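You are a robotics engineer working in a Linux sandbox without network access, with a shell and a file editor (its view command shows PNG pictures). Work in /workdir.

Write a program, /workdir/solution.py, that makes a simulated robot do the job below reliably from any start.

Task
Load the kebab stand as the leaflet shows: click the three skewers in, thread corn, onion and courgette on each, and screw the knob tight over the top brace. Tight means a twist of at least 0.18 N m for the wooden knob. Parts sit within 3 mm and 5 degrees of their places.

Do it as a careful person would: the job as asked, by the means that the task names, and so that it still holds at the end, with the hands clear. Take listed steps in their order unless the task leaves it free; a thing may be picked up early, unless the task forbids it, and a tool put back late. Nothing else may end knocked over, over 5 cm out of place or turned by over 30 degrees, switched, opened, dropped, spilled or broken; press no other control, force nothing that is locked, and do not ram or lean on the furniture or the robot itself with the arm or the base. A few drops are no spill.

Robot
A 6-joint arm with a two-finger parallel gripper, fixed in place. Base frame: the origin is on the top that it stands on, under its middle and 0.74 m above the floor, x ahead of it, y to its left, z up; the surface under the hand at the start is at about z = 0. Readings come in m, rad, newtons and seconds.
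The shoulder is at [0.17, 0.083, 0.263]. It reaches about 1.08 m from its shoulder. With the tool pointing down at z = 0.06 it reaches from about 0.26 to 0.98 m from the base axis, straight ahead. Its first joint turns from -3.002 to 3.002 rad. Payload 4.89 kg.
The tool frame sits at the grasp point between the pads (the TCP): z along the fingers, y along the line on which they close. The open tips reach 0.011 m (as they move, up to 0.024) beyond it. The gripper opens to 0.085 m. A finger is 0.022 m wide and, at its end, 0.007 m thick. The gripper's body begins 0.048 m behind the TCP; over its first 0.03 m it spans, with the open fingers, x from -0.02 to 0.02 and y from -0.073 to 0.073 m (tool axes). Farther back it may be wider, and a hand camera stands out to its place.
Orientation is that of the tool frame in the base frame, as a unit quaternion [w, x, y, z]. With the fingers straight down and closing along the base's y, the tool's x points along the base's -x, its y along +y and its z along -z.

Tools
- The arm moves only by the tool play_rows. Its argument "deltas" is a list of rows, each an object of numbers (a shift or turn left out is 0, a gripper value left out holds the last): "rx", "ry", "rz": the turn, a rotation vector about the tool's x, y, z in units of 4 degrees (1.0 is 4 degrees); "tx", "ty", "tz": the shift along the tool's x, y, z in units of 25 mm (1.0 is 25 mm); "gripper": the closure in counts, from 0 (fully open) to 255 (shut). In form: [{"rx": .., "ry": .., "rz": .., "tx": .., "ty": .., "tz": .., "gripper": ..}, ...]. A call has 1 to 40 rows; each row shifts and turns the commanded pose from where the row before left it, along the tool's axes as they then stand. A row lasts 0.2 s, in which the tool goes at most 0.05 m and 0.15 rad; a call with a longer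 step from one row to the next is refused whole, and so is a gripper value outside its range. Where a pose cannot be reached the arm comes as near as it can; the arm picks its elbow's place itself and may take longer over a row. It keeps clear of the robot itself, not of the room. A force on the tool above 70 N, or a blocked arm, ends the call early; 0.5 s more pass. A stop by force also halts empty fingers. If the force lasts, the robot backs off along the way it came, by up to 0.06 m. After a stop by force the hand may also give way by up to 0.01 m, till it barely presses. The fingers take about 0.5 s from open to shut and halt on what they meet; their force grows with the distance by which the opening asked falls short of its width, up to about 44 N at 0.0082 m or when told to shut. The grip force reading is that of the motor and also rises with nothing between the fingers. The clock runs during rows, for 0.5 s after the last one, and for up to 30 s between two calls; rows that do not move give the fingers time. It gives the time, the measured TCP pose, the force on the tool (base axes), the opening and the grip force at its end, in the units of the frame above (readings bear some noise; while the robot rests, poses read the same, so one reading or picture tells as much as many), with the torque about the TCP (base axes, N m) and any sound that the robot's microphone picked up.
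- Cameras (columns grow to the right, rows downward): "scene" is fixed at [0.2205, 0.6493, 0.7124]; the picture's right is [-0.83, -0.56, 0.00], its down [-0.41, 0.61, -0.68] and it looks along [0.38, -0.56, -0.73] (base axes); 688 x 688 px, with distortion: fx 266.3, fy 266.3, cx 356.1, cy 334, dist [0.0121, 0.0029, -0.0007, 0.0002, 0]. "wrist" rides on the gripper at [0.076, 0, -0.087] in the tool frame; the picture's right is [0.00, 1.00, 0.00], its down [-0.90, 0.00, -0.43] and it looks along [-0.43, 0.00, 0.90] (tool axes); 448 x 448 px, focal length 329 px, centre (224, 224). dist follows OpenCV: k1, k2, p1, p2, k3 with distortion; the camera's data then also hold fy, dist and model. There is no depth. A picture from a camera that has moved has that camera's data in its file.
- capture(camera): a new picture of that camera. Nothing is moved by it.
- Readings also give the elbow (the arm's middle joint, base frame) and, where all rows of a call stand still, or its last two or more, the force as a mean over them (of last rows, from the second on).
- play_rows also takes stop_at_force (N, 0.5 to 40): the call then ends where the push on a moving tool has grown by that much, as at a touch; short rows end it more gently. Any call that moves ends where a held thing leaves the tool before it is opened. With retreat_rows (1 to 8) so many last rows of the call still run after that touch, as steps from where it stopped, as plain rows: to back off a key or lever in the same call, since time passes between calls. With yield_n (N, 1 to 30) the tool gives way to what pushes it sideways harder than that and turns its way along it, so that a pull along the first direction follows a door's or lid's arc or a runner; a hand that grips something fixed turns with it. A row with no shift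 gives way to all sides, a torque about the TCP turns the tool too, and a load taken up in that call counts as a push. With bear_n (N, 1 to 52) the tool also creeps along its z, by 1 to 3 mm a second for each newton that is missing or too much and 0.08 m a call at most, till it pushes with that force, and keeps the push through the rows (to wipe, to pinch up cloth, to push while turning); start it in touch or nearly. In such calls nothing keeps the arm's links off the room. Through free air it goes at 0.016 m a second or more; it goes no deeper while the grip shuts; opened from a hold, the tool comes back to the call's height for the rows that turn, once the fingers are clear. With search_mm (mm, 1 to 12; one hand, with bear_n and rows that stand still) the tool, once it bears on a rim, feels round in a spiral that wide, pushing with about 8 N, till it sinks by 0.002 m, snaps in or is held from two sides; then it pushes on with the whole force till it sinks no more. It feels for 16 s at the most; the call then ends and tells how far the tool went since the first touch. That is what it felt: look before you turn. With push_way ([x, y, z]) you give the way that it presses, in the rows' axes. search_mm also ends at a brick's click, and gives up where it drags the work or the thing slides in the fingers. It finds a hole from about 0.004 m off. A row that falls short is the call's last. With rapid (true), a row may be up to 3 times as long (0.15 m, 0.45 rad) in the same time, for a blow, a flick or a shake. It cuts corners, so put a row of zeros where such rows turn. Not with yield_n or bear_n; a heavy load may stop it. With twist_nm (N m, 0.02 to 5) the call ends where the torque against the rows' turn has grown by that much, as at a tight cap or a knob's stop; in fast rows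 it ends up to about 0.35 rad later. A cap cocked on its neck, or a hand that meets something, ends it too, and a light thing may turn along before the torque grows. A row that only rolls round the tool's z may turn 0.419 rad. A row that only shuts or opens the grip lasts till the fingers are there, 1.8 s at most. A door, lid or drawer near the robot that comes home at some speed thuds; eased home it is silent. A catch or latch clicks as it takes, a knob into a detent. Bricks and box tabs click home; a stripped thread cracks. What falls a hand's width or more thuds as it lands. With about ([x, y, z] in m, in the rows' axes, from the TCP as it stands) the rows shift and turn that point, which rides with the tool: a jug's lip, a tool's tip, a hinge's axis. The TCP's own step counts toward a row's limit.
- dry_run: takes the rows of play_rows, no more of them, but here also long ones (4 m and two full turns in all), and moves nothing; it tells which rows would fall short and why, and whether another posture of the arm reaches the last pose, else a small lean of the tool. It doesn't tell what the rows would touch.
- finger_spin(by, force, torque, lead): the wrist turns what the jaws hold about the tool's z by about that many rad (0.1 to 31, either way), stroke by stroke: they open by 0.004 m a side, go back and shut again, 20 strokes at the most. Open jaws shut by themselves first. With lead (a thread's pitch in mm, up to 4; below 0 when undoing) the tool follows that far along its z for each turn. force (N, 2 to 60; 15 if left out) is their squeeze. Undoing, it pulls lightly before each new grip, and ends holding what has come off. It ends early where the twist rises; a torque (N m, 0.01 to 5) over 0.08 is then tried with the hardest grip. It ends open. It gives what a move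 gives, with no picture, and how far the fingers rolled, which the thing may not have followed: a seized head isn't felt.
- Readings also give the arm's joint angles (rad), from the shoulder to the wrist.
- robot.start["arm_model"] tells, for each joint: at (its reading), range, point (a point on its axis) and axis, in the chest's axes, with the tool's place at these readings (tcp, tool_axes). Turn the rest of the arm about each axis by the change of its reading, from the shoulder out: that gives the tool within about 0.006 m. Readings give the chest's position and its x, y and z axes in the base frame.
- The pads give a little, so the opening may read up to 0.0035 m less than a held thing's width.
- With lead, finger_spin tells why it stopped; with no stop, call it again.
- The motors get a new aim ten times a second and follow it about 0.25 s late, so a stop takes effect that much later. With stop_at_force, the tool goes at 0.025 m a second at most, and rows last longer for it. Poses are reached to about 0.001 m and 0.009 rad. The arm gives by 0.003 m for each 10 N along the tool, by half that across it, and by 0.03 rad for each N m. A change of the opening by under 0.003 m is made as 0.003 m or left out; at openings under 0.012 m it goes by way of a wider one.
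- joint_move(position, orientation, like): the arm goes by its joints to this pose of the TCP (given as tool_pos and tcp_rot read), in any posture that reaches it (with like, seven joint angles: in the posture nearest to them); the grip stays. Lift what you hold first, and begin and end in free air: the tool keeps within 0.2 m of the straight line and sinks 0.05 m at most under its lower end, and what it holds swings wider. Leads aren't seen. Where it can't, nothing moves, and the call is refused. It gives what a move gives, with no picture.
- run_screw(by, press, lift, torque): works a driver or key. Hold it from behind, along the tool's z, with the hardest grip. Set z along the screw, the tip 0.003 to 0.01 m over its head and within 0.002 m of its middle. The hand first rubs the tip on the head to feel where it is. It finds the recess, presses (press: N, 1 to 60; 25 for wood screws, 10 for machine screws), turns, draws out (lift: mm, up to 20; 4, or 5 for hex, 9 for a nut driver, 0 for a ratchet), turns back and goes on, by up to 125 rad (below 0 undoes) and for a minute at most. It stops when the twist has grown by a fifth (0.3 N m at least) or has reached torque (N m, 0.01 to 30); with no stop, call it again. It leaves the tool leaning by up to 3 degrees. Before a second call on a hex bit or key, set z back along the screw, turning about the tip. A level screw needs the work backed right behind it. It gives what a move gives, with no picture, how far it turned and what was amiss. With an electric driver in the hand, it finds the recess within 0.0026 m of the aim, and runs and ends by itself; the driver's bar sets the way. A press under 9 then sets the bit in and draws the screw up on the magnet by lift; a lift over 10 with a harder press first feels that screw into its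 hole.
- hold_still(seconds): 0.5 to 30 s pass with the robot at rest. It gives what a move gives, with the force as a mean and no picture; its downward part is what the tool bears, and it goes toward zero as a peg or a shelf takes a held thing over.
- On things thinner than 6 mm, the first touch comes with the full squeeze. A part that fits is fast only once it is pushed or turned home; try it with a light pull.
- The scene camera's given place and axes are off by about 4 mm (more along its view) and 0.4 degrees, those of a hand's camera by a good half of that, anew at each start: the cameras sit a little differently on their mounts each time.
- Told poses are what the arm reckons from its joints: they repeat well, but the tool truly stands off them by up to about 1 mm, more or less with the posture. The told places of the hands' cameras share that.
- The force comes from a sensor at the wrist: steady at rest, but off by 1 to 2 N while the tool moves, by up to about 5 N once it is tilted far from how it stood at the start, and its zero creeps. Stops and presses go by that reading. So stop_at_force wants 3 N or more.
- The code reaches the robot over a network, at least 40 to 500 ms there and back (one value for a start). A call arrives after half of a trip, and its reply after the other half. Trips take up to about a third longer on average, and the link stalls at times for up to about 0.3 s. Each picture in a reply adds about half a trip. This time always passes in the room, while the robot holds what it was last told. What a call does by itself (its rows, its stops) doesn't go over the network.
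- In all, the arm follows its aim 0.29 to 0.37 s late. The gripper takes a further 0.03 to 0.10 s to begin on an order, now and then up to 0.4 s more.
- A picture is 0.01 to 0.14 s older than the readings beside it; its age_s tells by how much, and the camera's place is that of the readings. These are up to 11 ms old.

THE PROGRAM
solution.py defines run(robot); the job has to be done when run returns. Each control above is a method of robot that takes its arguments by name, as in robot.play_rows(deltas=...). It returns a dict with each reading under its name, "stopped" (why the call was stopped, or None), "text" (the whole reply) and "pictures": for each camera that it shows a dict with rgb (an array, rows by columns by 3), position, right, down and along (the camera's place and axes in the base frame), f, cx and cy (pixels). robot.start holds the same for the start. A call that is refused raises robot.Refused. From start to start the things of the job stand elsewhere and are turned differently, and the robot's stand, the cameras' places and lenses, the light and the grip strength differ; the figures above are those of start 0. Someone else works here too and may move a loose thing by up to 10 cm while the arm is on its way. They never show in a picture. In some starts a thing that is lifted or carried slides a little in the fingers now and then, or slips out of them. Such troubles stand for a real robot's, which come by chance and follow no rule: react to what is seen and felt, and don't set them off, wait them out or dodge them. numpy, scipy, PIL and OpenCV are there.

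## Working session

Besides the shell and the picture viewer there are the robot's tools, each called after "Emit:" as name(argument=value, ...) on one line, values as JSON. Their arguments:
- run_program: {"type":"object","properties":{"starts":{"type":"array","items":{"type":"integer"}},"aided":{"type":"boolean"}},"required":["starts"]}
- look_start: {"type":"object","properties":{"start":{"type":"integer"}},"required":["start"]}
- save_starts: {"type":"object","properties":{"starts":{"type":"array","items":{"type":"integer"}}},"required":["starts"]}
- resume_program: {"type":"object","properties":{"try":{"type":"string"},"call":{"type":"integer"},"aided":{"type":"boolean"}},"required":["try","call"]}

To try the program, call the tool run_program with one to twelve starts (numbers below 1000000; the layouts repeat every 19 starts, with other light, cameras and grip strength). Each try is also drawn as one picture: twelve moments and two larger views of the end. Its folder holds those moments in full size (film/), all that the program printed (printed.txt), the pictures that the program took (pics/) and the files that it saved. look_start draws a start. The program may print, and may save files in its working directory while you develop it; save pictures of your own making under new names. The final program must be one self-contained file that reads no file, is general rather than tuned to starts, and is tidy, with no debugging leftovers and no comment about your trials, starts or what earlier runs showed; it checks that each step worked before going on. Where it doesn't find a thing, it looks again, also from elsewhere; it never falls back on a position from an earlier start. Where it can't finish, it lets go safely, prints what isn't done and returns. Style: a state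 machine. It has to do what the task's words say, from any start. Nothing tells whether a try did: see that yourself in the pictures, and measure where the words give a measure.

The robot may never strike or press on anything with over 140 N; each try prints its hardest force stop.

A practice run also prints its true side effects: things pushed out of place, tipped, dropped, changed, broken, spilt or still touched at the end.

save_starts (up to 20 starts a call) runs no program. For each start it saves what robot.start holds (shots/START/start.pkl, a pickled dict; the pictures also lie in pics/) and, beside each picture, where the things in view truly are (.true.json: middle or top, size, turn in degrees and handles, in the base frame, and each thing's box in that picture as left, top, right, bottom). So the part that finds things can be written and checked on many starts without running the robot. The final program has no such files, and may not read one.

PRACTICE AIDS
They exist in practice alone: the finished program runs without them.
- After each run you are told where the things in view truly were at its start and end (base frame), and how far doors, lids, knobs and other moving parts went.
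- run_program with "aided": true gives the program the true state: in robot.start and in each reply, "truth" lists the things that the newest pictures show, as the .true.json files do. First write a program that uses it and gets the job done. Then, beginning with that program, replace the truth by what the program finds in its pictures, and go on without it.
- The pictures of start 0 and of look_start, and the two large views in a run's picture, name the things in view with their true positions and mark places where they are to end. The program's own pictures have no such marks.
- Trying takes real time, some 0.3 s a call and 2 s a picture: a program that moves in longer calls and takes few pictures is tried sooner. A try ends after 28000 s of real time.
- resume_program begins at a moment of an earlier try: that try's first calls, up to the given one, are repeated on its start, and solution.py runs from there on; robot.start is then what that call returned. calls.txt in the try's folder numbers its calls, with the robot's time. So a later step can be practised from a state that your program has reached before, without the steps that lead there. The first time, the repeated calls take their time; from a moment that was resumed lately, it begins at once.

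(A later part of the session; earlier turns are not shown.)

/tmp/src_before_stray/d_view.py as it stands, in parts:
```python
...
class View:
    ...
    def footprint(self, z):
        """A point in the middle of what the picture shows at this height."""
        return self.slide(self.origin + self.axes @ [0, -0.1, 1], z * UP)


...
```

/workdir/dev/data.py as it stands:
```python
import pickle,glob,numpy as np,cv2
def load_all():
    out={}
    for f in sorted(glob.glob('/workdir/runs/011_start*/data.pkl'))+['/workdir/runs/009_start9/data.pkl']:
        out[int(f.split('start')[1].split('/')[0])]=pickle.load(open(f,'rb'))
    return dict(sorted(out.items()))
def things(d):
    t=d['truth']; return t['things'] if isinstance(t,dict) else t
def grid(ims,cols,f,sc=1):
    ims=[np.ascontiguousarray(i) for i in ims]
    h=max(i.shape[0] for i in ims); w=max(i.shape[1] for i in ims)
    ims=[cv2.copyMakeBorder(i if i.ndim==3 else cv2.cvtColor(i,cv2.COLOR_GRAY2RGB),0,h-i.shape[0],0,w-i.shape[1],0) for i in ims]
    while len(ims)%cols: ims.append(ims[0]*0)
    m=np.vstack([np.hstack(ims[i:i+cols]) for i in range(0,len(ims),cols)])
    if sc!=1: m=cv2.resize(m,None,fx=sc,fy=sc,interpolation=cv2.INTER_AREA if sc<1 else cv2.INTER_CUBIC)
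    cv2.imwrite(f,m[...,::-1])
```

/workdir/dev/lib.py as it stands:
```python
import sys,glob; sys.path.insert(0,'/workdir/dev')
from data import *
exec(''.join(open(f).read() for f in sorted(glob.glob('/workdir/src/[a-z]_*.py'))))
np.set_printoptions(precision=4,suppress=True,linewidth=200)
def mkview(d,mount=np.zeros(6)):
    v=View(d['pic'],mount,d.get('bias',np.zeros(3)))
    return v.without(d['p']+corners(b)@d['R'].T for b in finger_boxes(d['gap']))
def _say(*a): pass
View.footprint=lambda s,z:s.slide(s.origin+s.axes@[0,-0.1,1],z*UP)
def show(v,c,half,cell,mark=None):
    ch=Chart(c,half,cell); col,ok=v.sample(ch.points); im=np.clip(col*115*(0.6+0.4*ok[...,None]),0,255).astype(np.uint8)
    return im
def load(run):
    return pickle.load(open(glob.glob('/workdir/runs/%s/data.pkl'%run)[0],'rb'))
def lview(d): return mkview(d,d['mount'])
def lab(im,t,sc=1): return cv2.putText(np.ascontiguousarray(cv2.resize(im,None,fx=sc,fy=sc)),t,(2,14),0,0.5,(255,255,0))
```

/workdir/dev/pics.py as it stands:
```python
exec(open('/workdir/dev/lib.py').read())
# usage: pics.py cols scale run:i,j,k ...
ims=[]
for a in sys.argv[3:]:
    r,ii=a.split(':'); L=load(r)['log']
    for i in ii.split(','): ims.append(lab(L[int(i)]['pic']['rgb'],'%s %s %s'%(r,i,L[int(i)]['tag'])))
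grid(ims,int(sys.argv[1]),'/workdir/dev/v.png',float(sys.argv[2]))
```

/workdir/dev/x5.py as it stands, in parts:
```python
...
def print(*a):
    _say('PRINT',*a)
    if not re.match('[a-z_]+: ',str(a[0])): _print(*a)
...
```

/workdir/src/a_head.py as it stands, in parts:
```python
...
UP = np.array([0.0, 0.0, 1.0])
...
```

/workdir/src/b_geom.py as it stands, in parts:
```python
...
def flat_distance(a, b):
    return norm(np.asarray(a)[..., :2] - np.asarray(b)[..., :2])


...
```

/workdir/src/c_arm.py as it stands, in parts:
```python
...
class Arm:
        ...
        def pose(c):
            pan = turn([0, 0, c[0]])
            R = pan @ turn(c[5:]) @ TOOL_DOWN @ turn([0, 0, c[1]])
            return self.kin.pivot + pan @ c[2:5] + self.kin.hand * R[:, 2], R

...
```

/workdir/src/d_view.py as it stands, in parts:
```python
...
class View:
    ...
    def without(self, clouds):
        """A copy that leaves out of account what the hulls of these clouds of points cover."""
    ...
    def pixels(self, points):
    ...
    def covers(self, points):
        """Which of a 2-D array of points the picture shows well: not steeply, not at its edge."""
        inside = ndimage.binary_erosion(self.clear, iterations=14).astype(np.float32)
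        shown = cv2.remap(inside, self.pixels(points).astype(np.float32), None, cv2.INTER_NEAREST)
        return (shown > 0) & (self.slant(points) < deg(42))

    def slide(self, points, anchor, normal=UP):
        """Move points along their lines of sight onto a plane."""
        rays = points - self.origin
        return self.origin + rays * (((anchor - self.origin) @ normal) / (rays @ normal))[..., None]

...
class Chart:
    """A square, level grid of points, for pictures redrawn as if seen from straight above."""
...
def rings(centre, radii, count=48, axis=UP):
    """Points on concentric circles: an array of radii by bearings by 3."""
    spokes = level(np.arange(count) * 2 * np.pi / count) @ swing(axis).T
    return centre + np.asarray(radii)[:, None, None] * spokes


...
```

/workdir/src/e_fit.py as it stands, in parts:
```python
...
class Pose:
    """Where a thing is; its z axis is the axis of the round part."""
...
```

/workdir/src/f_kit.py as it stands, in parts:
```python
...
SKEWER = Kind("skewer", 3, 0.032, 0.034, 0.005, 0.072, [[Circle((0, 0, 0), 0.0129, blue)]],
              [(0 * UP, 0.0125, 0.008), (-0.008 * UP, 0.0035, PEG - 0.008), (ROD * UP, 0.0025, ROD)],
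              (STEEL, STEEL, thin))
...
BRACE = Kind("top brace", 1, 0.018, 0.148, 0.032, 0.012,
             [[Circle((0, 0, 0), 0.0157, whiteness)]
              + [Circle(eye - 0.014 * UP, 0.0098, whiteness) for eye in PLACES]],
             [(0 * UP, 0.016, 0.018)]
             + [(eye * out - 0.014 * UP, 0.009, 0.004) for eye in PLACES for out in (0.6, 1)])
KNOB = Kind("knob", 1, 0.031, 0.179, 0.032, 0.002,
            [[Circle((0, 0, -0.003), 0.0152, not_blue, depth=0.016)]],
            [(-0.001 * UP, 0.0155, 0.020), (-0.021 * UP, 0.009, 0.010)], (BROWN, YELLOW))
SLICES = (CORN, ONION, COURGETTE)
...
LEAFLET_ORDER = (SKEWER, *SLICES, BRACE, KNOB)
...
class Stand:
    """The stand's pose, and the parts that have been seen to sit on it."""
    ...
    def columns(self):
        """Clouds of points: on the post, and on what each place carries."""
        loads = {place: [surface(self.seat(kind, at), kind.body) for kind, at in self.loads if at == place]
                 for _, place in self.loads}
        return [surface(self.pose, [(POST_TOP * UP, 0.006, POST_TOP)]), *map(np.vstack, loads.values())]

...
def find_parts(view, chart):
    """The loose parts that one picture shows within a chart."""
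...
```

Emit:
run_program(starts=[236,271,250,228,268,213,290,295,58,256], aided=true)

```text
start 236: the program ran to its end; ended at 776 s after 440 calls; force stops 0; side effects: none; picture: runs/044_start236/film.png
truly, at the start (base frame, m): kebab stand middle [0.683, -0.289, 0.078], turned -180.0 degrees; corn wheel middle [0.336, -0.349, 0.021], turned 41.0 degrees; corn wheel middle [0.519, -0.029, 0.015], turned -56.0 degrees; corn wheel middle [0.552, -0.403, 0.021], turned -92.0 degrees; onion slice middle [0.44, -0.077, 0.012], turned 119.0 degrees; onion slice middle [0.462, -0.411, 0.016], turned -133.0 degrees; onion slice middle [0.329, -0.442, 0.012], turned 68.0 degrees; courgette slice middle [0.34, -0.112, 0.014], turned 30.0 degrees; courgette slice middle [0.817, -0.209, 0.014], turned -10.0 degrees; courgette slice middle [0.398, -0.274, 0.022], turned 114.0 degrees; top brace middle [0.952, -0.342, 0.009], turned 153.0 degrees; steel skewer middle [0.815, -0.292, 0.078], turned -177.0 degrees; steel skewer middle [0.818, -0.347, 0.078], turned -177.0 degrees; steel skewer middle [0.82, -0.402, 0.078], turned -177.0 degrees; wooden knob middle [0.674, -0.098, 0.016], turned -18.0 degrees; leaflet middle [-0.02, -0.564, 0.133], turned -180.0 degrees
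truly, at the end (base frame, m): kebab stand middle [0.682, -0.288, 0.078], turned -180.0 degrees; corn wheel middle [0.729, -0.314, 0.049], turned -110.0 degrees; corn wheel middle [0.682, -0.235, 0.049], turned -151.0 degrees; corn wheel middle [0.636, -0.314, 0.049], turned 32.0 degrees; onion slice middle [0.729, -0.314, 0.076], turned -70.0 degrees; onion slice middle [0.636, -0.315, 0.076], turned -40.0 degrees; onion slice middle [0.682, -0.235, 0.076], turned 40.0 degrees; courgette slice middle [0.729, -0.314, 0.102], turned -151.0 degrees; courgette slice middle [0.636, -0.315, 0.102], turned 50.0 degrees; courgette slice middle [0.682, -0.235, 0.102], turned 62.0 degrees; top brace middle [0.682, -0.275, 0.138], turned 179.0 degrees; steel skewer middle [0.682, -0.235, 0.08], turned 108.0 degrees; steel skewer middle [0.728, -0.315, 0.08], turned 24.0 degrees; steel skewer middle [0.636, -0.315, 0.08], turned -70.0 degrees; wooden knob middle [0.682, -0.288, 0.163], turned 87.0 degrees; leaflet middle [0.635, -0.559, 0.133], turned -179.0 degrees
The stand is loaded; the knob was tightened to 0.38 N m.
loads 14

start 271: the program ran to its end; ended at 984 s after 624 calls; force stops 0; side effects: none; picture: runs/044_start271/film.png
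truly, at the start (base frame, m): kebab stand middle [0.728, -0.295, 0.078], turned -179.0 degrees; corn wheel middle [0.649, -0.021, 0.015], turned -123.0 degrees; corn wheel middle [0.453, -0.026, 0.015], turned 158.0 degrees; corn wheel middle [0.338, -0.398, 0.015], turned 105.0 degrees; onion slice middle [0.513, -0.377, 0.02], turned 163.0 degrees; onion slice middle [0.601, -0.221, 0.02], turned -93.0 degrees; onion slice middle [0.59, -0.406, 0.017], turned 1.0 degrees; courgette slice middle [0.719, -0.098, 0.014], turned -3.0 degrees; courgette slice middle [0.434, -0.302, 0.022], turned 21.0 degrees; courgette slice middle [0.442, -0.525, 0.014], turned 12.0 degrees; top brace middle [0.834, -0.104, 0.009], turned 70.0 degrees; steel skewer middle [0.865, -0.301, 0.078], turned -164.0 degrees; steel skewer middle [0.881, -0.354, 0.078], turned -164.0 degrees; steel skewer middle [0.896, -0.407, 0.078], turned -164.0 degrees; wooden knob middle [0.977, -0.357, 0.016], turned 92.0 degrees; vegetable board middle [0.503, -0.28, 0.004], turned -180.0 degrees
truly, at the end (base frame, m): kebab stand middle [0.728, -0.295, 0.078], turned -179.0 degrees; corn wheel middle [0.649, -0.021, 0.015], turned -123.0 degrees; corn wheel middle [0.453, -0.026, 0.015], turned 158.0 degrees; corn wheel middle [0.775, -0.32, 0.049], turned -47.0 degrees; onion slice middle [0.513, -0.377, 0.02], turned 163.0 degrees; onion slice middle [0.601, -0.221, 0.02], turned -93.0 degrees; onion slice middle [0.59, -0.406, 0.017], turned 1.0 degrees; courgette slice middle [0.719, -0.098, 0.014], turned -3.0 degrees; courgette slice middle [0.434, -0.302, 0.022], turned 21.0 degrees; courgette slice middle [0.442, -0.525, 0.014], turned 12.0 degrees; top brace middle [0.834, -0.104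, 0.009], turned 70.0 degrees; steel skewer middle [0.726, -0.242, 0.08], turned 133.0 degrees; steel skewer middle [0.774, -0.32, 0.08], turned 26.0 degrees; steel skewer middle [0.682, -0.322, 0.08], turned -80.0 degrees; wooden knob middle [0.977, -0.357, 0.016], turned 92.0 degrees; skewer block middle [0.881, -0.354, 0.012], turned -164.0 degrees
examine: a close look did not show the skewer
examine: a close look did not show the skewer
examine: a close look did not show the skewer
examine: a close look did not show the skewer
examine: a close look did not show the skewer
survey: no corn wheel was found
approach: the corn wheel is not where it was
examine: a close look did not show the corn wheel
survey: no corn wheel was found
approach: the corn wheel is not where it was
Not done: corn wheel, corn wheel, onion slice, onion slice, onion slice, courgette slice, courgette slice, courgette slice, top brace, knob
loads 4

start 250: the program ran to its end; ended at 952 s after 572 calls; force stops 0; side effects: none; picture: runs/044_start250/film.png
truly, at the start (base frame, m): kebab stand middle [0.628, -0.334, 0.078], turned 171.0 degrees; corn wheel middle [0.474, -0.273, 0.023], turned -66.0 degrees; corn wheel middle [0.336, -0.322, 0.023], turned 169.0 degrees; corn wheel middle [0.36, -0.484, 0.015], turned -48.0 degrees; onion slice middle [0.279, -0.096, 0.012], turned 33.0 degrees; onion slice middle [0.365, -0.227, 0.02], turned -164.0 degrees; onion slice middle [0.465, -0.065, 0.012], turned 104.0 degrees; courgette slice middle [0.484, -0.377, 0.022], turned 92.0 degrees; courgette slice middle [0.631, -0.145, 0.014], turned -14.0 degrees; courgette slice middle [0.357, -0.087, 0.014], turned -32.0 degrees; top brace middle [0.762, -0.133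, 0.009], turned 164.0 degrees; steel skewer middle [0.819, -0.278, 0.078], turned 163.0 degrees; steel skewer middle [0.802, -0.33, 0.078], turned 163.0 degrees; steel skewer middle [0.786, -0.383, 0.078], turned 163.0 degrees; wooden knob middle [0.905, -0.356, 0.016], turned 73.0 degrees; vegetable board middle [0.403, -0.28, 0.004], turned -180.0 degrees
truly, at the end (base frame, m): kebab stand middle [0.627, -0.333, 0.078], turned 171.0 degrees; corn wheel middle [0.578, -0.353, 0.049], turned -13.0 degrees; corn wheel middle [0.669, -0.367, 0.049], turned 5.0 degrees; corn wheel middle [0.636, -0.281, 0.049], turned -102.0 degrees; onion slice middle [0.578, -0.353, 0.076], turned 74.0 degrees; onion slice middle [0.636, -0.28, 0.076], turned 143.0 degrees; onion slice middle [0.669, -0.367, 0.076], turned -97.0 degrees; courgette slice middle [0.669, -0.367, 0.102], turned -76.0 degrees; courgette slice middle [0.578, -0.353, 0.102], turned 19.0 degrees; courgette slice middle [0.635, -0.281, 0.102], turned -125.0 degrees; top brace middle [0.63, -0.32, 0.138], turned 170.0 degrees; steel skewer middle [0.578, -0.353, 0.08], turned -155.0 degrees; steel skewer middle [0.636, -0.281, 0.08], turned 125.0 degrees; steel skewer middle [0.669, -0.367, 0.08], turned 15.0 degrees; wooden knob middle [0.627, -0.333, 0.163], turned 173.0 degrees; leaflet middle [0.643, -0.552, 0.133], turned 180.0 degrees
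survey: no corn wheel was found
The stand is loaded; the knob was tightened to 0.33 N m.
loads 14

start 228: the program ran to its end; ended at 710 s after 451 calls; force stops 0; side effects: none; picture: runs/044_start228/film.png
truly, at the start (base frame, m): kebab stand middle [0.763, -0.137, 0.078], turned 0.0 degrees; corn wheel middle [0.411, -0.257, 0.023], turned -6.0 degrees; corn wheel middle [0.499, -0.251, 0.023], turned 140.0 degrees; corn wheel middle [0.612, -0.043, 0.015], turned 173.0 degrees; onion slice middle [0.441, -0.074, 0.012], turned 137.0 degrees; onion slice middle [0.476, -0.4, 0.02], turned 154.0 degrees; onion slice middle [0.494, -0.323, 0.02], turned -97.0 degrees; courgette slice middle [0.713, -0.369, 0.014], turned 21.0 degrees; courgette slice middle [0.794, -0.277, 0.014], turned 70.0 degrees; courgette slice middle [0.397, -0.381, 0.022], turned 5.0 degrees; top brace middle [0.932, -0.201, 0.009], turned -174.0 degrees; steel skewer middle [0.875, -0.311, 0.078], turned -175.0 degrees; steel skewer middle [0.879, -0.366, 0.078], turned -175.0 degrees; steel skewer middle [0.884, -0.421, 0.078], turned -175.0 degrees; wooden knob middle [0.948, -0.331, 0.016], turned 147.0 degrees; vegetable board middle [0.501, -0.296, 0.004], turned 166.0 degrees
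truly, at the end (base frame, m): kebab stand middle [0.763, -0.137, 0.078], turned 0.0 degrees; corn wheel middle [0.809, -0.111, 0.049], turned -114.0 degrees; corn wheel middle [0.762, -0.19, 0.049], turned -90.0 degrees; corn wheel middle [0.717, -0.11, 0.049], turned 147.0 degrees; onion slice middle [0.809, -0.111, 0.076], turned -6.0 degrees; onion slice middle [0.762, -0.19, 0.076], turned -78.0 degrees; onion slice middle [0.717, -0.11, 0.076], turned -89.0 degrees; courgette slice middle [0.762, -0.19, 0.102], turned 140.0 degrees; courgette slice middle [0.81, -0.111, 0.102], turned -60.0 degrees; courgette slice middle [0.717, -0.11, 0.102], turned 22.0 degrees; top brace middle [0.774, -0.131, 0.138], turned 118.0 degrees; steel skewer middle [0.717, -0.11, 0.08], turned 173.0 degrees; steel skewer middle [0.809, -0.111, 0.08], turned 75.0 degrees; steel skewer middle [0.762, -0.19, 0.08], turned 10.0 degrees; wooden knob middle [0.763, -0.137, 0.163], turned -95.0 degrees; skewer block middle [0.878, -0.367, 0.012], turned -176.0 degrees
The stand is loaded; the knob was tightened to 0.38 N m.
loads 14

start 268: the program ran to its end; ended at 788 s after 457 calls; force stops 0; side effects: none; picture: runs/044_start268/film.png
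truly, at the start (base frame, m): kebab stand middle [0.625, -0.28, 0.078], turned -180.0 degrees; corn wheel middle [0.433, -0.236, 0.023], turned 100.0 degrees; corn wheel middle [0.266, -0.153, 0.015], turned 5.0 degrees; corn wheel middle [0.278, -0.274, 0.02], turned -78.0 degrees; onion slice middle [0.474, -0.406, 0.017], turned 25.0 degrees; onion slice middle [0.563, -0.423, 0.012], turned -31.0 degrees; onion slice middle [0.254, -0.381, 0.012], turned 164.0 degrees; courgette slice middle [0.281, -0.455, 0.014], turned -26.0 degrees; courgette slice middle [0.364, -0.346, 0.022], turned 165.0 degrees; courgette slice middle [0.332, -0.072, 0.014], turned -123.0 degrees; top brace middle [0.89, -0.25, 0.009], turned 141.0 degrees; steel skewer middle [0.765, -0.196, 0.078], turned 178.0 degrees; steel skewer middle [0.763, -0.251, 0.078], turned 178.0 degrees; steel skewer middle [0.761, -0.306, 0.078], turned 178.0 degrees; wooden knob middle [0.691, -0.143, 0.016], turned 153.0 degrees; vegetable board middle [0.403, -0.28, 0.004], turned -180.0 degrees
truly, at the end (base frame, m): kebab stand middle [0.623, -0.231, 0.078], turned 179.0 degrees; corn wheel middle [0.668, -0.258, 0.049], turned -69.0 degrees; corn wheel middle [0.576, -0.256, 0.049], turned 59.0 degrees; corn wheel middle [0.624, -0.177, 0.049], turned -152.0 degrees; onion slice middle [0.576, -0.256, 0.076], turned 137.0 degrees; onion slice middle [0.624, -0.177, 0.076], turned -43.0 degrees; onion slice middle [0.668, -0.258, 0.076], turned 20.0 degrees; courgette slice middle [0.624, -0.177, 0.102], turned -55.0 degrees; courgette slice middle [0.668, -0.258, 0.102], turned 14.0 degrees; courgette slice middle [0.576, -0.256, 0.102], turned -82.0 degrees; top brace middle [0.623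, -0.217, 0.138], turned 177.0 degrees; steel skewer middle [0.576, -0.256, 0.08], turned -134.0 degrees; steel skewer middle [0.624, -0.178, 0.08], turned 135.0 degrees; steel skewer middle [0.668, -0.258, 0.08], turned 26.0 degrees; wooden knob middle [0.623, -0.231, 0.163], turned 16.0 degrees; skewer block middle [0.763, -0.251, 0.012], turned 178.0 degrees
calibrate: the pictures of the stand disagree
The stand is loaded; the knob was tightened to 0.42 N m.
loads 14

start 213: the program ran to its end; ended at 848 s after 465 calls; force stops 0; side effects: none; picture: runs/044_start213/film.png
truly, at the start (base frame, m): kebab stand middle [0.713, -0.129, 0.078], turned -72.0 degrees; corn wheel middle [0.682, -0.294, 0.015], turned -105.0 degrees; corn wheel middle [0.28, -0.432, 0.015], turned 134.0 degrees; corn wheel middle [0.366, -0.321, 0.023], turned 29.0 degrees; onion slice middle [0.353, -0.457, 0.012], turned -82.0 degrees; onion slice middle [0.387, -0.202, 0.02], turned -42.0 degrees; onion slice middle [0.608, -0.384, 0.012], turned 71.0 degrees; courgette slice middle [0.459, -0.148, 0.022], turned 176.0 degrees; courgette slice middle [0.687, -0.418, 0.014], turned 24.0 degrees; courgette slice middle [0.469, -0.428, 0.014], turned -84.0 degrees; top brace middle [0.92, -0.207, 0.009], turned 156.0 degrees; steel skewer middle [0.761, -0.293, 0.078], turned -171.0 degrees; steel skewer middle [0.77, -0.348, 0.078], turned -171.0 degrees; steel skewer middle [0.779, -0.402, 0.078], turned -171.0 degrees; wooden knob middle [0.895, -0.4, 0.016], turned 61.0 degrees; vegetable board middle [0.429, -0.255, 0.004], turned 170.0 degrees
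truly, at the end (base frame, m): kebab stand middle [0.714, -0.128, 0.078], turned -72.0 degrees; corn wheel middle [0.663, -0.145, 0.049], turned -49.0 degrees; corn wheel middle [0.754, -0.163, 0.049], turned -30.0 degrees; onion slice middle [0.663, -0.145, 0.076], turned -17.0 degrees; onion slice middle [0.753, -0.164, 0.076], turned 128.0 degrees; onion slice middle [0.724, -0.076, 0.076], turned 6.0 degrees; courgette slice middle [0.754, -0.164, 0.102], turned -26.0 degrees; courgette slice middle [0.725, -0.077, 0.102], turned 4.0 degrees; courgette slice middle [0.663, -0.145, 0.102], turned 22.0 degrees; top brace middle [0.717, -0.115, 0.138], turned 167.0 degrees; steel skewer middle [0.724, -0.076, 0.08], turned 106.0 degrees; steel skewer middle [0.753, -0.164, 0.08], turned 7.0 degrees; steel skewer middle [0.663, -0.145, 0.08], turned -83.0 degrees; wooden knob middle [0.714, -0.128, 0.163], turned -161.0 degrees; skewer block middle [0.77, -0.348, 0.012], turned -171.0 degrees
The stand is loaded; the knob was tightened to 0.38 N m.
loads 14

start 290: the program ran to its end; ended at 923 s after 515 calls; force stops 0; side effects: none; picture: runs/044_start290/film.png
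truly, at the start (base frame, m): kebab stand middle [0.728, -0.295, 0.078], turned -179.0 degrees; corn wheel middle [0.649, -0.021, 0.015], turned -123.0 degrees; corn wheel middle [0.453, -0.026, 0.015], turned 158.0 degrees; corn wheel middle [0.338, -0.398, 0.015], turned 105.0 degrees; onion slice middle [0.513, -0.377, 0.02], turned 163.0 degrees; onion slice middle [0.601, -0.221, 0.02], turned -93.0 degrees; onion slice middle [0.59, -0.406, 0.017], turned 1.0 degrees; courgette slice middle [0.719, -0.098, 0.014], turned -3.0 degrees; courgette slice middle [0.434, -0.302, 0.022], turned 21.0 degrees; courgette slice middle [0.442, -0.525, 0.014], turned 12.0 degrees; top brace middle [0.834, -0.104, 0.009], turned 70.0 degrees; steel skewer middle [0.865, -0.301, 0.078], turned -164.0 degrees; steel skewer middle [0.881, -0.354, 0.078], turned -164.0 degrees; steel skewer middle [0.896, -0.407, 0.078], turned -164.0 degrees; wooden knob middle [0.977, -0.357, 0.016], turned 92.0 degrees; vegetable board middle [0.503, -0.28, 0.004], turned -180.0 degrees
truly, at the end (base frame, m): kebab stand middle [0.728, -0.295, 0.078], turned -179.0 degrees; corn wheel middle [0.775, -0.32, 0.049], turned 40.0 degrees; corn wheel middle [0.727, -0.241, 0.049], turned 61.0 degrees; corn wheel middle [0.683, -0.323, 0.049], turned -177.0 degrees; onion slice middle [0.775, -0.32, 0.076], turned 5.0 degrees; onion slice middle [0.727, -0.241, 0.076], turned -160.0 degrees; onion slice middle [0.683, -0.323, 0.076], turned 105.0 degrees; courgette slice middle [0.727, -0.241, 0.102], turned -89.0 degrees; courgette slice middle [0.775, -0.321, 0.102], turned -136.0 degrees; courgette slice middle [0.683, -0.322, 0.102], turned 94.0 degrees; top brace middle [0.739,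 -0.301, 0.138], turned 60.0 degrees; steel skewer middle [0.727, -0.242, 0.08], turned 132.0 degrees; steel skewer middle [0.774, -0.32, 0.08], turned 27.0 degrees; steel skewer middle [0.683, -0.322, 0.08], turned -48.0 degrees; wooden knob middle [0.728, -0.295, 0.163], turned -168.0 degrees; leaflet middle [0.719, -0.563, 0.133], turned -179.0 degrees
carry: the part has slipped out
carry: the part has slipped out
The stand is loaded; the knob was tightened to 0.38 N m.
loads 14

start 295: the program ran to its end; ended at 905 s after 442 calls; force stops 0; side effects: none; picture: runs/044_start295/film.png
truly, at the start (base frame, m): kebab stand middle [0.579, -0.288, 0.078], turned 175.0 degrees; corn wheel middle [0.549, -0.059, 0.015], turned -45.0 degrees; corn wheel middle [0.248, -0.494, 0.015], turned 155.0 degrees; corn wheel middle [0.428, -0.06, 0.015], turned 33.0 degrees; onion slice middle [0.274, -0.07, 0.012], turned -7.0 degrees; onion slice middle [0.342, -0.338, 0.02], turned -67.0 degrees; onion slice middle [0.465, -0.427, 0.012], turned 178.0 degrees; courgette slice middle [0.526, -0.427, 0.014], turned -164.0 degrees; courgette slice middle [0.727, -0.222, 0.014], turned -65.0 degrees; courgette slice middle [0.263, -0.26, 0.022], turned 144.0 degrees; top brace middle [0.82, -0.083, 0.009], turned 123.0 degrees; steel skewer middle [0.752, -0.309, 0.078], turned 173.0 degrees; steel skewer middle [0.745, -0.363, 0.078], turned 173.0 degrees; steel skewer middle [0.739, -0.418, 0.078], turned 173.0 degrees; wooden knob middle [0.863, -0.379, 0.016], turned -80.0 degrees; skewer block middle [0.745, -0.363, 0.012], turned 173.0 degrees
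truly, at the end (base frame, m): kebab stand middle [0.578, -0.288, 0.078], turned 175.0 degrees; corn wheel middle [0.53, -0.31, 0.049], turned -13.0 degrees; corn wheel middle [0.583, -0.235, 0.049], turned 126.0 degrees; corn wheel middle [0.622, -0.318, 0.049], turned -168.0 degrees; onion slice middle [0.582, -0.235, 0.076], turned -86.0 degrees; onion slice middle [0.622, -0.318, 0.076], turned 138.0 degrees; onion slice middle [0.53, -0.31, 0.076], turned -83.0 degrees; courgette slice middle [0.53, -0.31, 0.102], turned -88.0 degrees; courgette slice middle [0.622, -0.319, 0.102], turned 111.0 degrees; courgette slice middle [0.583, -0.235, 0.102], turned 98.0 degrees; top brace middle [0.589, -0.296, 0.138], turned 54.0 degrees; steel skewer middle [0.583, -0.235, 0.08], turned 98.0 degrees; steel skewer middle [0.622, -0.318, 0.08], turned 18.0 degrees; steel skewer middle [0.53, -0.31, 0.08], turned -82.0 degrees; wooden knob middle [0.578, -0.288, 0.163], turned 37.0 degrees; leaflet middle [0.555, -0.564, 0.133], turned -180.0 degrees
The stand is loaded; the knob was tightened to 0.34 N m.
loads 14

start 58: the program ran to its end; ended at 745 s after 426 calls; force stops 0; side effects: none; picture: runs/044_start58/film.png
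truly, at the start (base frame, m): kebab stand middle [0.665, -0.276, 0.078], turned 180.0 degrees; corn wheel middle [0.45, -0.36, 0.023], turned 45.0 degrees; corn wheel middle [0.393, -0.018, 0.015], turned 108.0 degrees; corn wheel middle [0.433, -0.459, 0.015], turned -114.0 degrees; onion slice middle [0.53, -0.228, 0.02], turned 162.0 degrees; onion slice middle [0.585, -0.071, 0.012], turned -67.0 degrees; onion slice middle [0.349, -0.359, 0.02], turned -162.0 degrees; courgette slice middle [0.521, 0.008, 0.014], turned -142.0 degrees; courgette slice middle [0.867, -0.153, 0.014], turned 59.0 degrees; courgette slice middle [0.665, -0.081, 0.014], turned -24.0 degrees; top brace middle [0.93, -0.364, 0.009], turned 4.0 degrees; steel skewer middle [0.811, -0.281, 0.078], turned 177.0 degrees; steel skewer middle [0.808, -0.335, 0.078], turned 177.0 degrees; steel skewer middle [0.804, -0.39, 0.078], turned 177.0 degrees; wooden knob middle [0.919, -0.268, 0.016], turned -121.0 degrees; chorizo sausage middle [0.218, -0.175, 0.02], turned -85.0 degrees
truly, at the end (base frame, m): kebab stand middle [0.664, -0.275, 0.078], turned -180.0 degrees; corn wheel middle [0.71, -0.302, 0.049], turned -117.0 degrees; corn wheel middle [0.664, -0.222, 0.049], turned 18.0 degrees; corn wheel middle [0.618, -0.302, 0.049], turned -38.0 degrees; onion slice middle [0.617, -0.302, 0.076], turned -145.0 degrees; onion slice middle [0.663, -0.223, 0.076], turned -153.0 degrees; onion slice middle [0.71, -0.302, 0.076], turned 51.0 degrees; courgette slice middle [0.71, -0.302, 0.102], turned 16.0 degrees; courgette slice middle [0.663, -0.222, 0.102], turned -17.0 degrees; courgette slice middle [0.618, -0.302, 0.102], turned 16.0 degrees; top brace middle [0.675, -0.282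, 0.138], turned 59.0 degrees; steel skewer middle [0.664, -0.222, 0.08], turned 106.0 degrees; steel skewer middle [0.71, -0.302, 0.08], turned 26.0 degrees; steel skewer middle [0.618, -0.302, 0.08], turned -94.0 degrees; wooden knob middle [0.664, -0.275, 0.163], turned -12.0 degrees; leaflet middle [0.692, -0.56, 0.133], turned 180.0 degrees
The stand is loaded; the knob was tightened to 0.37 N m.
loads 14

start 256: the program ran to its end; ended at 887 s after 439 calls; force stops 0; side effects: none; picture: runs/044_start256/film.png
truly, at the start (base frame, m): kebab stand middle [0.581, -0.28, 0.078], turned 177.0 degrees; corn wheel middle [0.343, -0.275, 0.023], turned 149.0 degrees; corn wheel middle [0.32, -0.027, 0.015], turned -129.0 degrees; corn wheel middle [0.563, -0.084, 0.015], turned -54.0 degrees; onion slice middle [0.236, -0.2, 0.018], turned 62.0 degrees; onion slice middle [0.525, -0.421, 0.012], turned -25.0 degrees; onion slice middle [0.434, -0.087, 0.012], turned 64.0 degrees; courgette slice middle [0.226, -0.32, 0.018], turned 123.0 degrees; courgette slice middle [0.447, -0.272, 0.022], turned -116.0 degrees; courgette slice middle [0.403, -0.387, 0.022], turned -138.0 degrees; top brace middle [0.788, -0.166, 0.009], turned 39.0 degrees; steel skewer middle [0.76, -0.3, 0.078], turned 176.0 degrees; steel skewer middle [0.756, -0.354, 0.078], turned 176.0 degrees; steel skewer middle [0.752, -0.409, 0.078], turned 176.0 degrees; wooden knob middle [0.67, -0.089, 0.016], turned 89.0 degrees
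truly, at the end (base frame, m): kebab stand middle [0.58, -0.28, 0.078], turned 177.0 degrees; corn wheel middle [0.583, -0.227, 0.049], turned 91.0 degrees; corn wheel middle [0.532, -0.304, 0.049], turned -89.0 degrees; corn wheel middle [0.624, -0.31, 0.049], turned 118.0 degrees; onion slice middle [0.584, -0.227, 0.076], turned 11.0 degrees; onion slice middle [0.533, -0.304, 0.076], turned 63.0 degrees; onion slice middle [0.625, -0.31, 0.076], turned -133.0 degrees; courgette slice middle [0.533, -0.304, 0.102], turned -158.0 degrees; courgette slice middle [0.583, -0.227, 0.102], turned -166.0 degrees; courgette slice middle [0.625, -0.309, 0.102], turned 68.0 degrees; top brace middle [0.591, -0.287, 0.138], turned 55.0 degrees; steel skewer middle [0.533, -0.304, 0.08], turned -139.0 degrees; steel skewer middle [0.583, -0.227, 0.08], turned 132.0 degrees; steel skewer middle [0.624, -0.309, 0.08], turned 21.0 degrees; wooden knob middle [0.58, -0.28, 0.163], turned -175.0 degrees; leaflet middle [0.555, -0.564, 0.133], turned 180.0 degrees
The stand is loaded; the knob was tightened to 0.38 N m.
loads 14
```

```bash
cd /workdir; python3 - <<'EOF'
exec(open('/workdir/dev/lib.py').read())
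for r in sorted(glob.glob('/workdir/runs/044_*')):
    L=load(r.split('/')[-1])['log']
    b=[np.median(v.rgb/(v.colour+1e-6),(0,1))[1] for v in map(lview,L[::3])]
    print(r[-8:],len(L),np.percentile(b,[0,25,50,75,100]).round())
L=load('044_start271')['log']
print(' '.join('%d:%s'%(i,d['tag'][:3]) for i,d in enumerate(L)))
EOF
python3 dev/pics.py 4 0.7 044_start271:0,1,2,3,4,5,6,7,8,9,10,11
```

```text
start213 87 [101. 116. 123. 130. 136.]
start228 81 [149. 159. 166. 174. 189.]
start236 83 [25. 29. 30. 31. 35.]
start250 113 [141. 162. 170. 180. 192.]
start256 82 [ 94. 113. 116. 121. 132.]
start268 87 [103. 118. 121. 128. 145.]
start271 167 [162. 201. 208. 219. 239.]
start290 92 [132. 146. 149. 160. 173.]
start295 81 [123. 133. 139. 145. 168.]
_start58 80 [141. 153. 157. 165. 178.]
0:sur 1:sur 2:sur 3:sur 4:sur 5:sur 6:sur 7:sur 8:sur 9:sur 10:cal 11:cal 12:cal 13:cal 14:loc 15:app 16:car 17:plu 18:ver 19:loc 20:loc 21:app 22:exa 23:exa 24:exa 25:ins 26:sur 27:sur 28:sur 29:sur 30:sur 31:sur 32:sur 33:sur 34:sur 35:sur 36:sur 37:sur 38:sur 39:sur 40:sur 41:sur 42:sur 43:sur 44:sur 45:sur 46:exa 47:exa 48:exa 49:ins 50:sur 51:sur 52:sur 53:sur 54:exa 55:exa 56:exa 57:ins 58:sur 59:sur 60:sur 61:sur 62:sur 63:exa 64:exa 65:exa 66:ins 67:sur 68:sur 69:sur 70:sur 71:sur 72:sur 73:sur 74:sur 75:sur 76:sur 77:sur 78:sur 79:sur 80:sur 81:sur 82:sur 83:sur 84:sur 85:sur 86:sur 87:sur 88:exa 89:exa 90:exa 91:loc 92:app 93:car 94:plu 95:ver 96:loc 97:app 98:car 99:plu 100:ver 101:loc 102:app 103:car 104:thr 105:ver 106:ins 107:sur 108:sur 109:sur 110:sur 111:sur 112:sur 113:sur 114:sur 115:sur 116:sur 117:sur 118:sur 119:sur 120:ins 121:sur 122:sur 123:sur 124:loc 125:loc 126:loc 127:app 128:ins 129:sur 130:sur 131:sur 132:loc 133:loc 134:loc 135:exa 136:exa 137:exa 138:ins 139:sur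 140:sur 141:sur 142:sur 143:sur 144:sur 145:sur 146:sur 147:sur 148:sur 149:sur 150:sur 151:sur 152:ins 153:sur 154:sur 155:sur 156:sur 157:sur 158:sur 159:sur 160:sur 161:sur 162:sur 163:sur 164:loc 165:app 166:ins
```

View /workdir/dev/v.png

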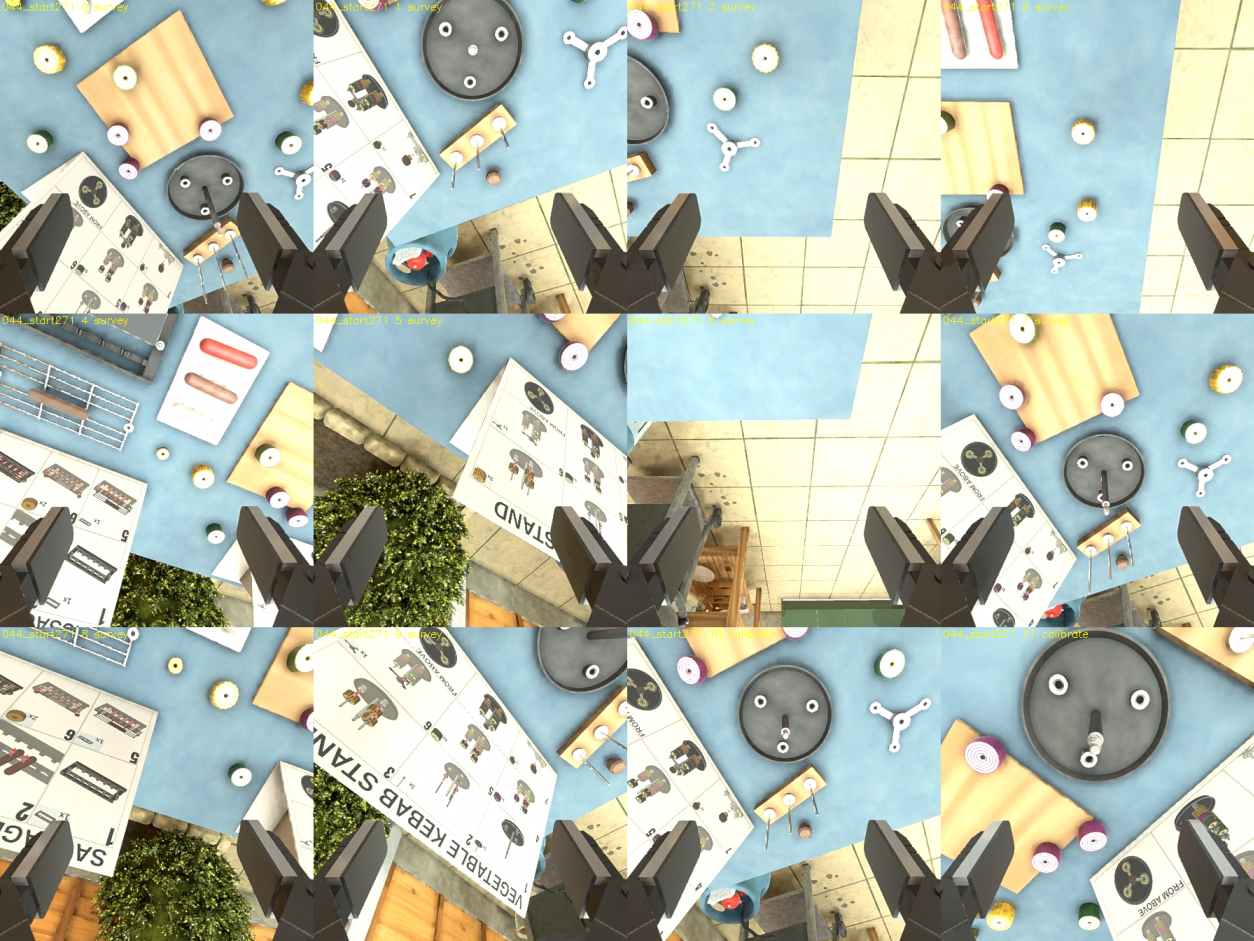

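```bash
cd /workdir && cat > dev/det.py <<'EOF'
exec(open('/workdir/dev/lib.py').read())
from multiprocessing import Pool
import collections,os
TN={'steel skewer':SKEWER,'wooden knob':KNOB,**{k.name:k for k in (*SLICES,BRACE)}}
if not os.path.exists('/tmp/det.pkl'):
    S={}
    for name,runs,lev in(('271',['044_start271'],0),('250',['044_start250','044_start228'],0),('dark',['044_start236'],0),('norm',['044_start268','044_start213','044_start290','044_start295','044_start58','044_start256'],0),('synt',['044_start290','044_start295','044_start58','044_start268'],205)):
        S[name]=[]
        for r in runs:
            L=[dict(d,run=r,i=i) for i,d in enumerate(load(r)['log']) if d['tag'] in('survey','locate','approach') and d['truth']]
            if name in('norm','synt'): L=L[::2]
            if name=='271': L=[d for d in L if d['tag']!='survey' or d['i']%2==0]
            if lev:
                g=lev/np.median([np.median(v.rgb/(v.colour+1e-6),(0,1))[1] for v in map(lview,L[::3])])
                for d in L: d['pic']=dict(d['pic'],rgb=np.uint8(np.clip(d['pic']['rgb']*g,0,255)))
            S[name]+=L
    pickle.dump(S,open('/tmp/det.pkl','wb'))
S=pickle.load(open('/tmp/det.pkl','rb')); KN={k.name:k for k in LEAFLET_ORDER}
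def one(d):
    v=lview(d); C=collections.Counter(); E=[]; M=[]
    if d['stand']:
        st=Stand(Pose(*d['stand'][:2])); st.loads=[(KN[k],p) for k,p in d['stand'][2]]; v=v.without(st.columns())
    F=find_parts(v,Chart(v.footprint(0.027),0.3,0.0015)); used=[]
    for t in d['truth']:
        K=TN.get(t['name'])
        if not K or t['tilt']>25: continue
        p=np.array(t['centre'])+(-0.0455 if K is SKEWER else K.depth/2)*UP
        if K is BRACE:
            c=[f for f in F if f.kind is BRACE and flat_distance(f.pose.origin,p)<0.02]; used+=c
            if p[2]<0.04 and v.covers(rings(p,[0.06],8)).all(): C[K.name,'n']+=1; C[K.name,'ok']+=bool(c); M+=[(d['run'],d['i'],K.name,p)]*(not c)
            continue
        c=[f for f in F if flat_distance(f.pose.origin,p)<0.012 and f.kind is K]; used+=c
        if p[2]>0.04 or d['stand'] and flat_distance(p,d['stand'][0])<0.07 or not v.covers(rings(p,[0.025],8)).all(): continue
        C[K.name,'n']+=1; C[K.name,'ok']+=bool(c)
        if c and d['tag']!='survey': E.append((K.name,flat_distance(v.slide(c[0].pose.origin,p),p)))
        if not c: M.append((d['run'],d['i'],K.name,p))
    for f in F:
        if f not in used: C['false','n']+=1; M.append((d['run'],d['i'],'FALSE '+f.kind.name,f.pose.origin))
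    return C,E,M
if __name__=='__main__':
    MM={}
    for name in sys.argv[1:] or S:
        R=Pool(2).map(one,S[name]); C=sum((r[0] for r in R),collections.Counter()); E=sum((r[1] for r in R),[]); MM[name]=sum((r[2] for r in R),[])
        print(name,' '.join('%s %d/%d (%.1f)'%(k.name[:5],C[k.name,'ok'],C[k.name,'n'],1e3*np.mean([e for n,e in E if n==k.name] or [0])) for k in LEAFLET_ORDER),'false',C['false','n'],flush=True)
    pickle.dump(MM,open('/tmp/miss.pkl','wb'))
EOF
cat > dev/miss.py <<'EOF'
exec(open('/workdir/dev/lib.py').read())
S=pickle.load(open('/tmp/det.pkl','rb')); MM=pickle.load(open('/tmp/miss.pkl','rb')); ims=[]
for name in sys.argv[2:] or MM:
    for r,i,k,p in MM[name][::int(sys.argv[1])]:
        d=[d for d in S[name] if d['run']==r and d['i']==i][0]; v=lview(d)
        uv=v.pixels(Chart(p,0.07 if 'brace' in k else 0.035,0.001 if 'brace' in k else 0.0005).points).astype(np.float32)
        ims.append(lab(np.uint8(np.clip(cv2.remap(v.colour,uv,None,cv2.INTER_CUBIC)*135,0,255)),'%s %d %s'%(r[-3:],i,k[:5]+k[6:9]*(k[0]=='F'))))
grid(ims[:45],9,'/workdir/dev/v.png',1)
EOF
export OMP_NUM_THREADS=1 OPENBLAS_NUM_THREADS=1; time python3 dev/det.py; python3 dev/miss.py 3 271 250
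```

```text
271 skewe 9/20 (1.3) corn  8/24 (1.0) onion 22/23 (0.7) courg 22/31 (1.7) top b 4/10 (0.0) knob 10/10 (1.6) false 6
250 skewe 30/30 (0.6) corn  24/30 (0.4) onion 33/33 (0.4) courg 45/45 (0.8) top b 4/4 (0.0) knob 22/22 (0.6) false 5
dark skewe 14/14 (0.8) corn  13/13 (2.6) onion 15/15 (1.1) courg 14/14 (0.8) top b 3/3 (0.0) knob 2/3 (0.8) false 0
norm skewe 40/40 (0.8) corn  42/42 (1.0) onion 45/45 (1.3) courg 52/52 (1.0) top b 11/11 (0.0) knob 14/14 (0.8) false 0
synt skewe 7/29 (1.0) corn  11/27 (1.1) onion 16/30 (1.5) courg 25/34 (1.0) top b 4/10 (0.0) knob 11/11 (0.8) false 19
real	1m50.243s
user	3m7.457s
sys	0m2.413s
```

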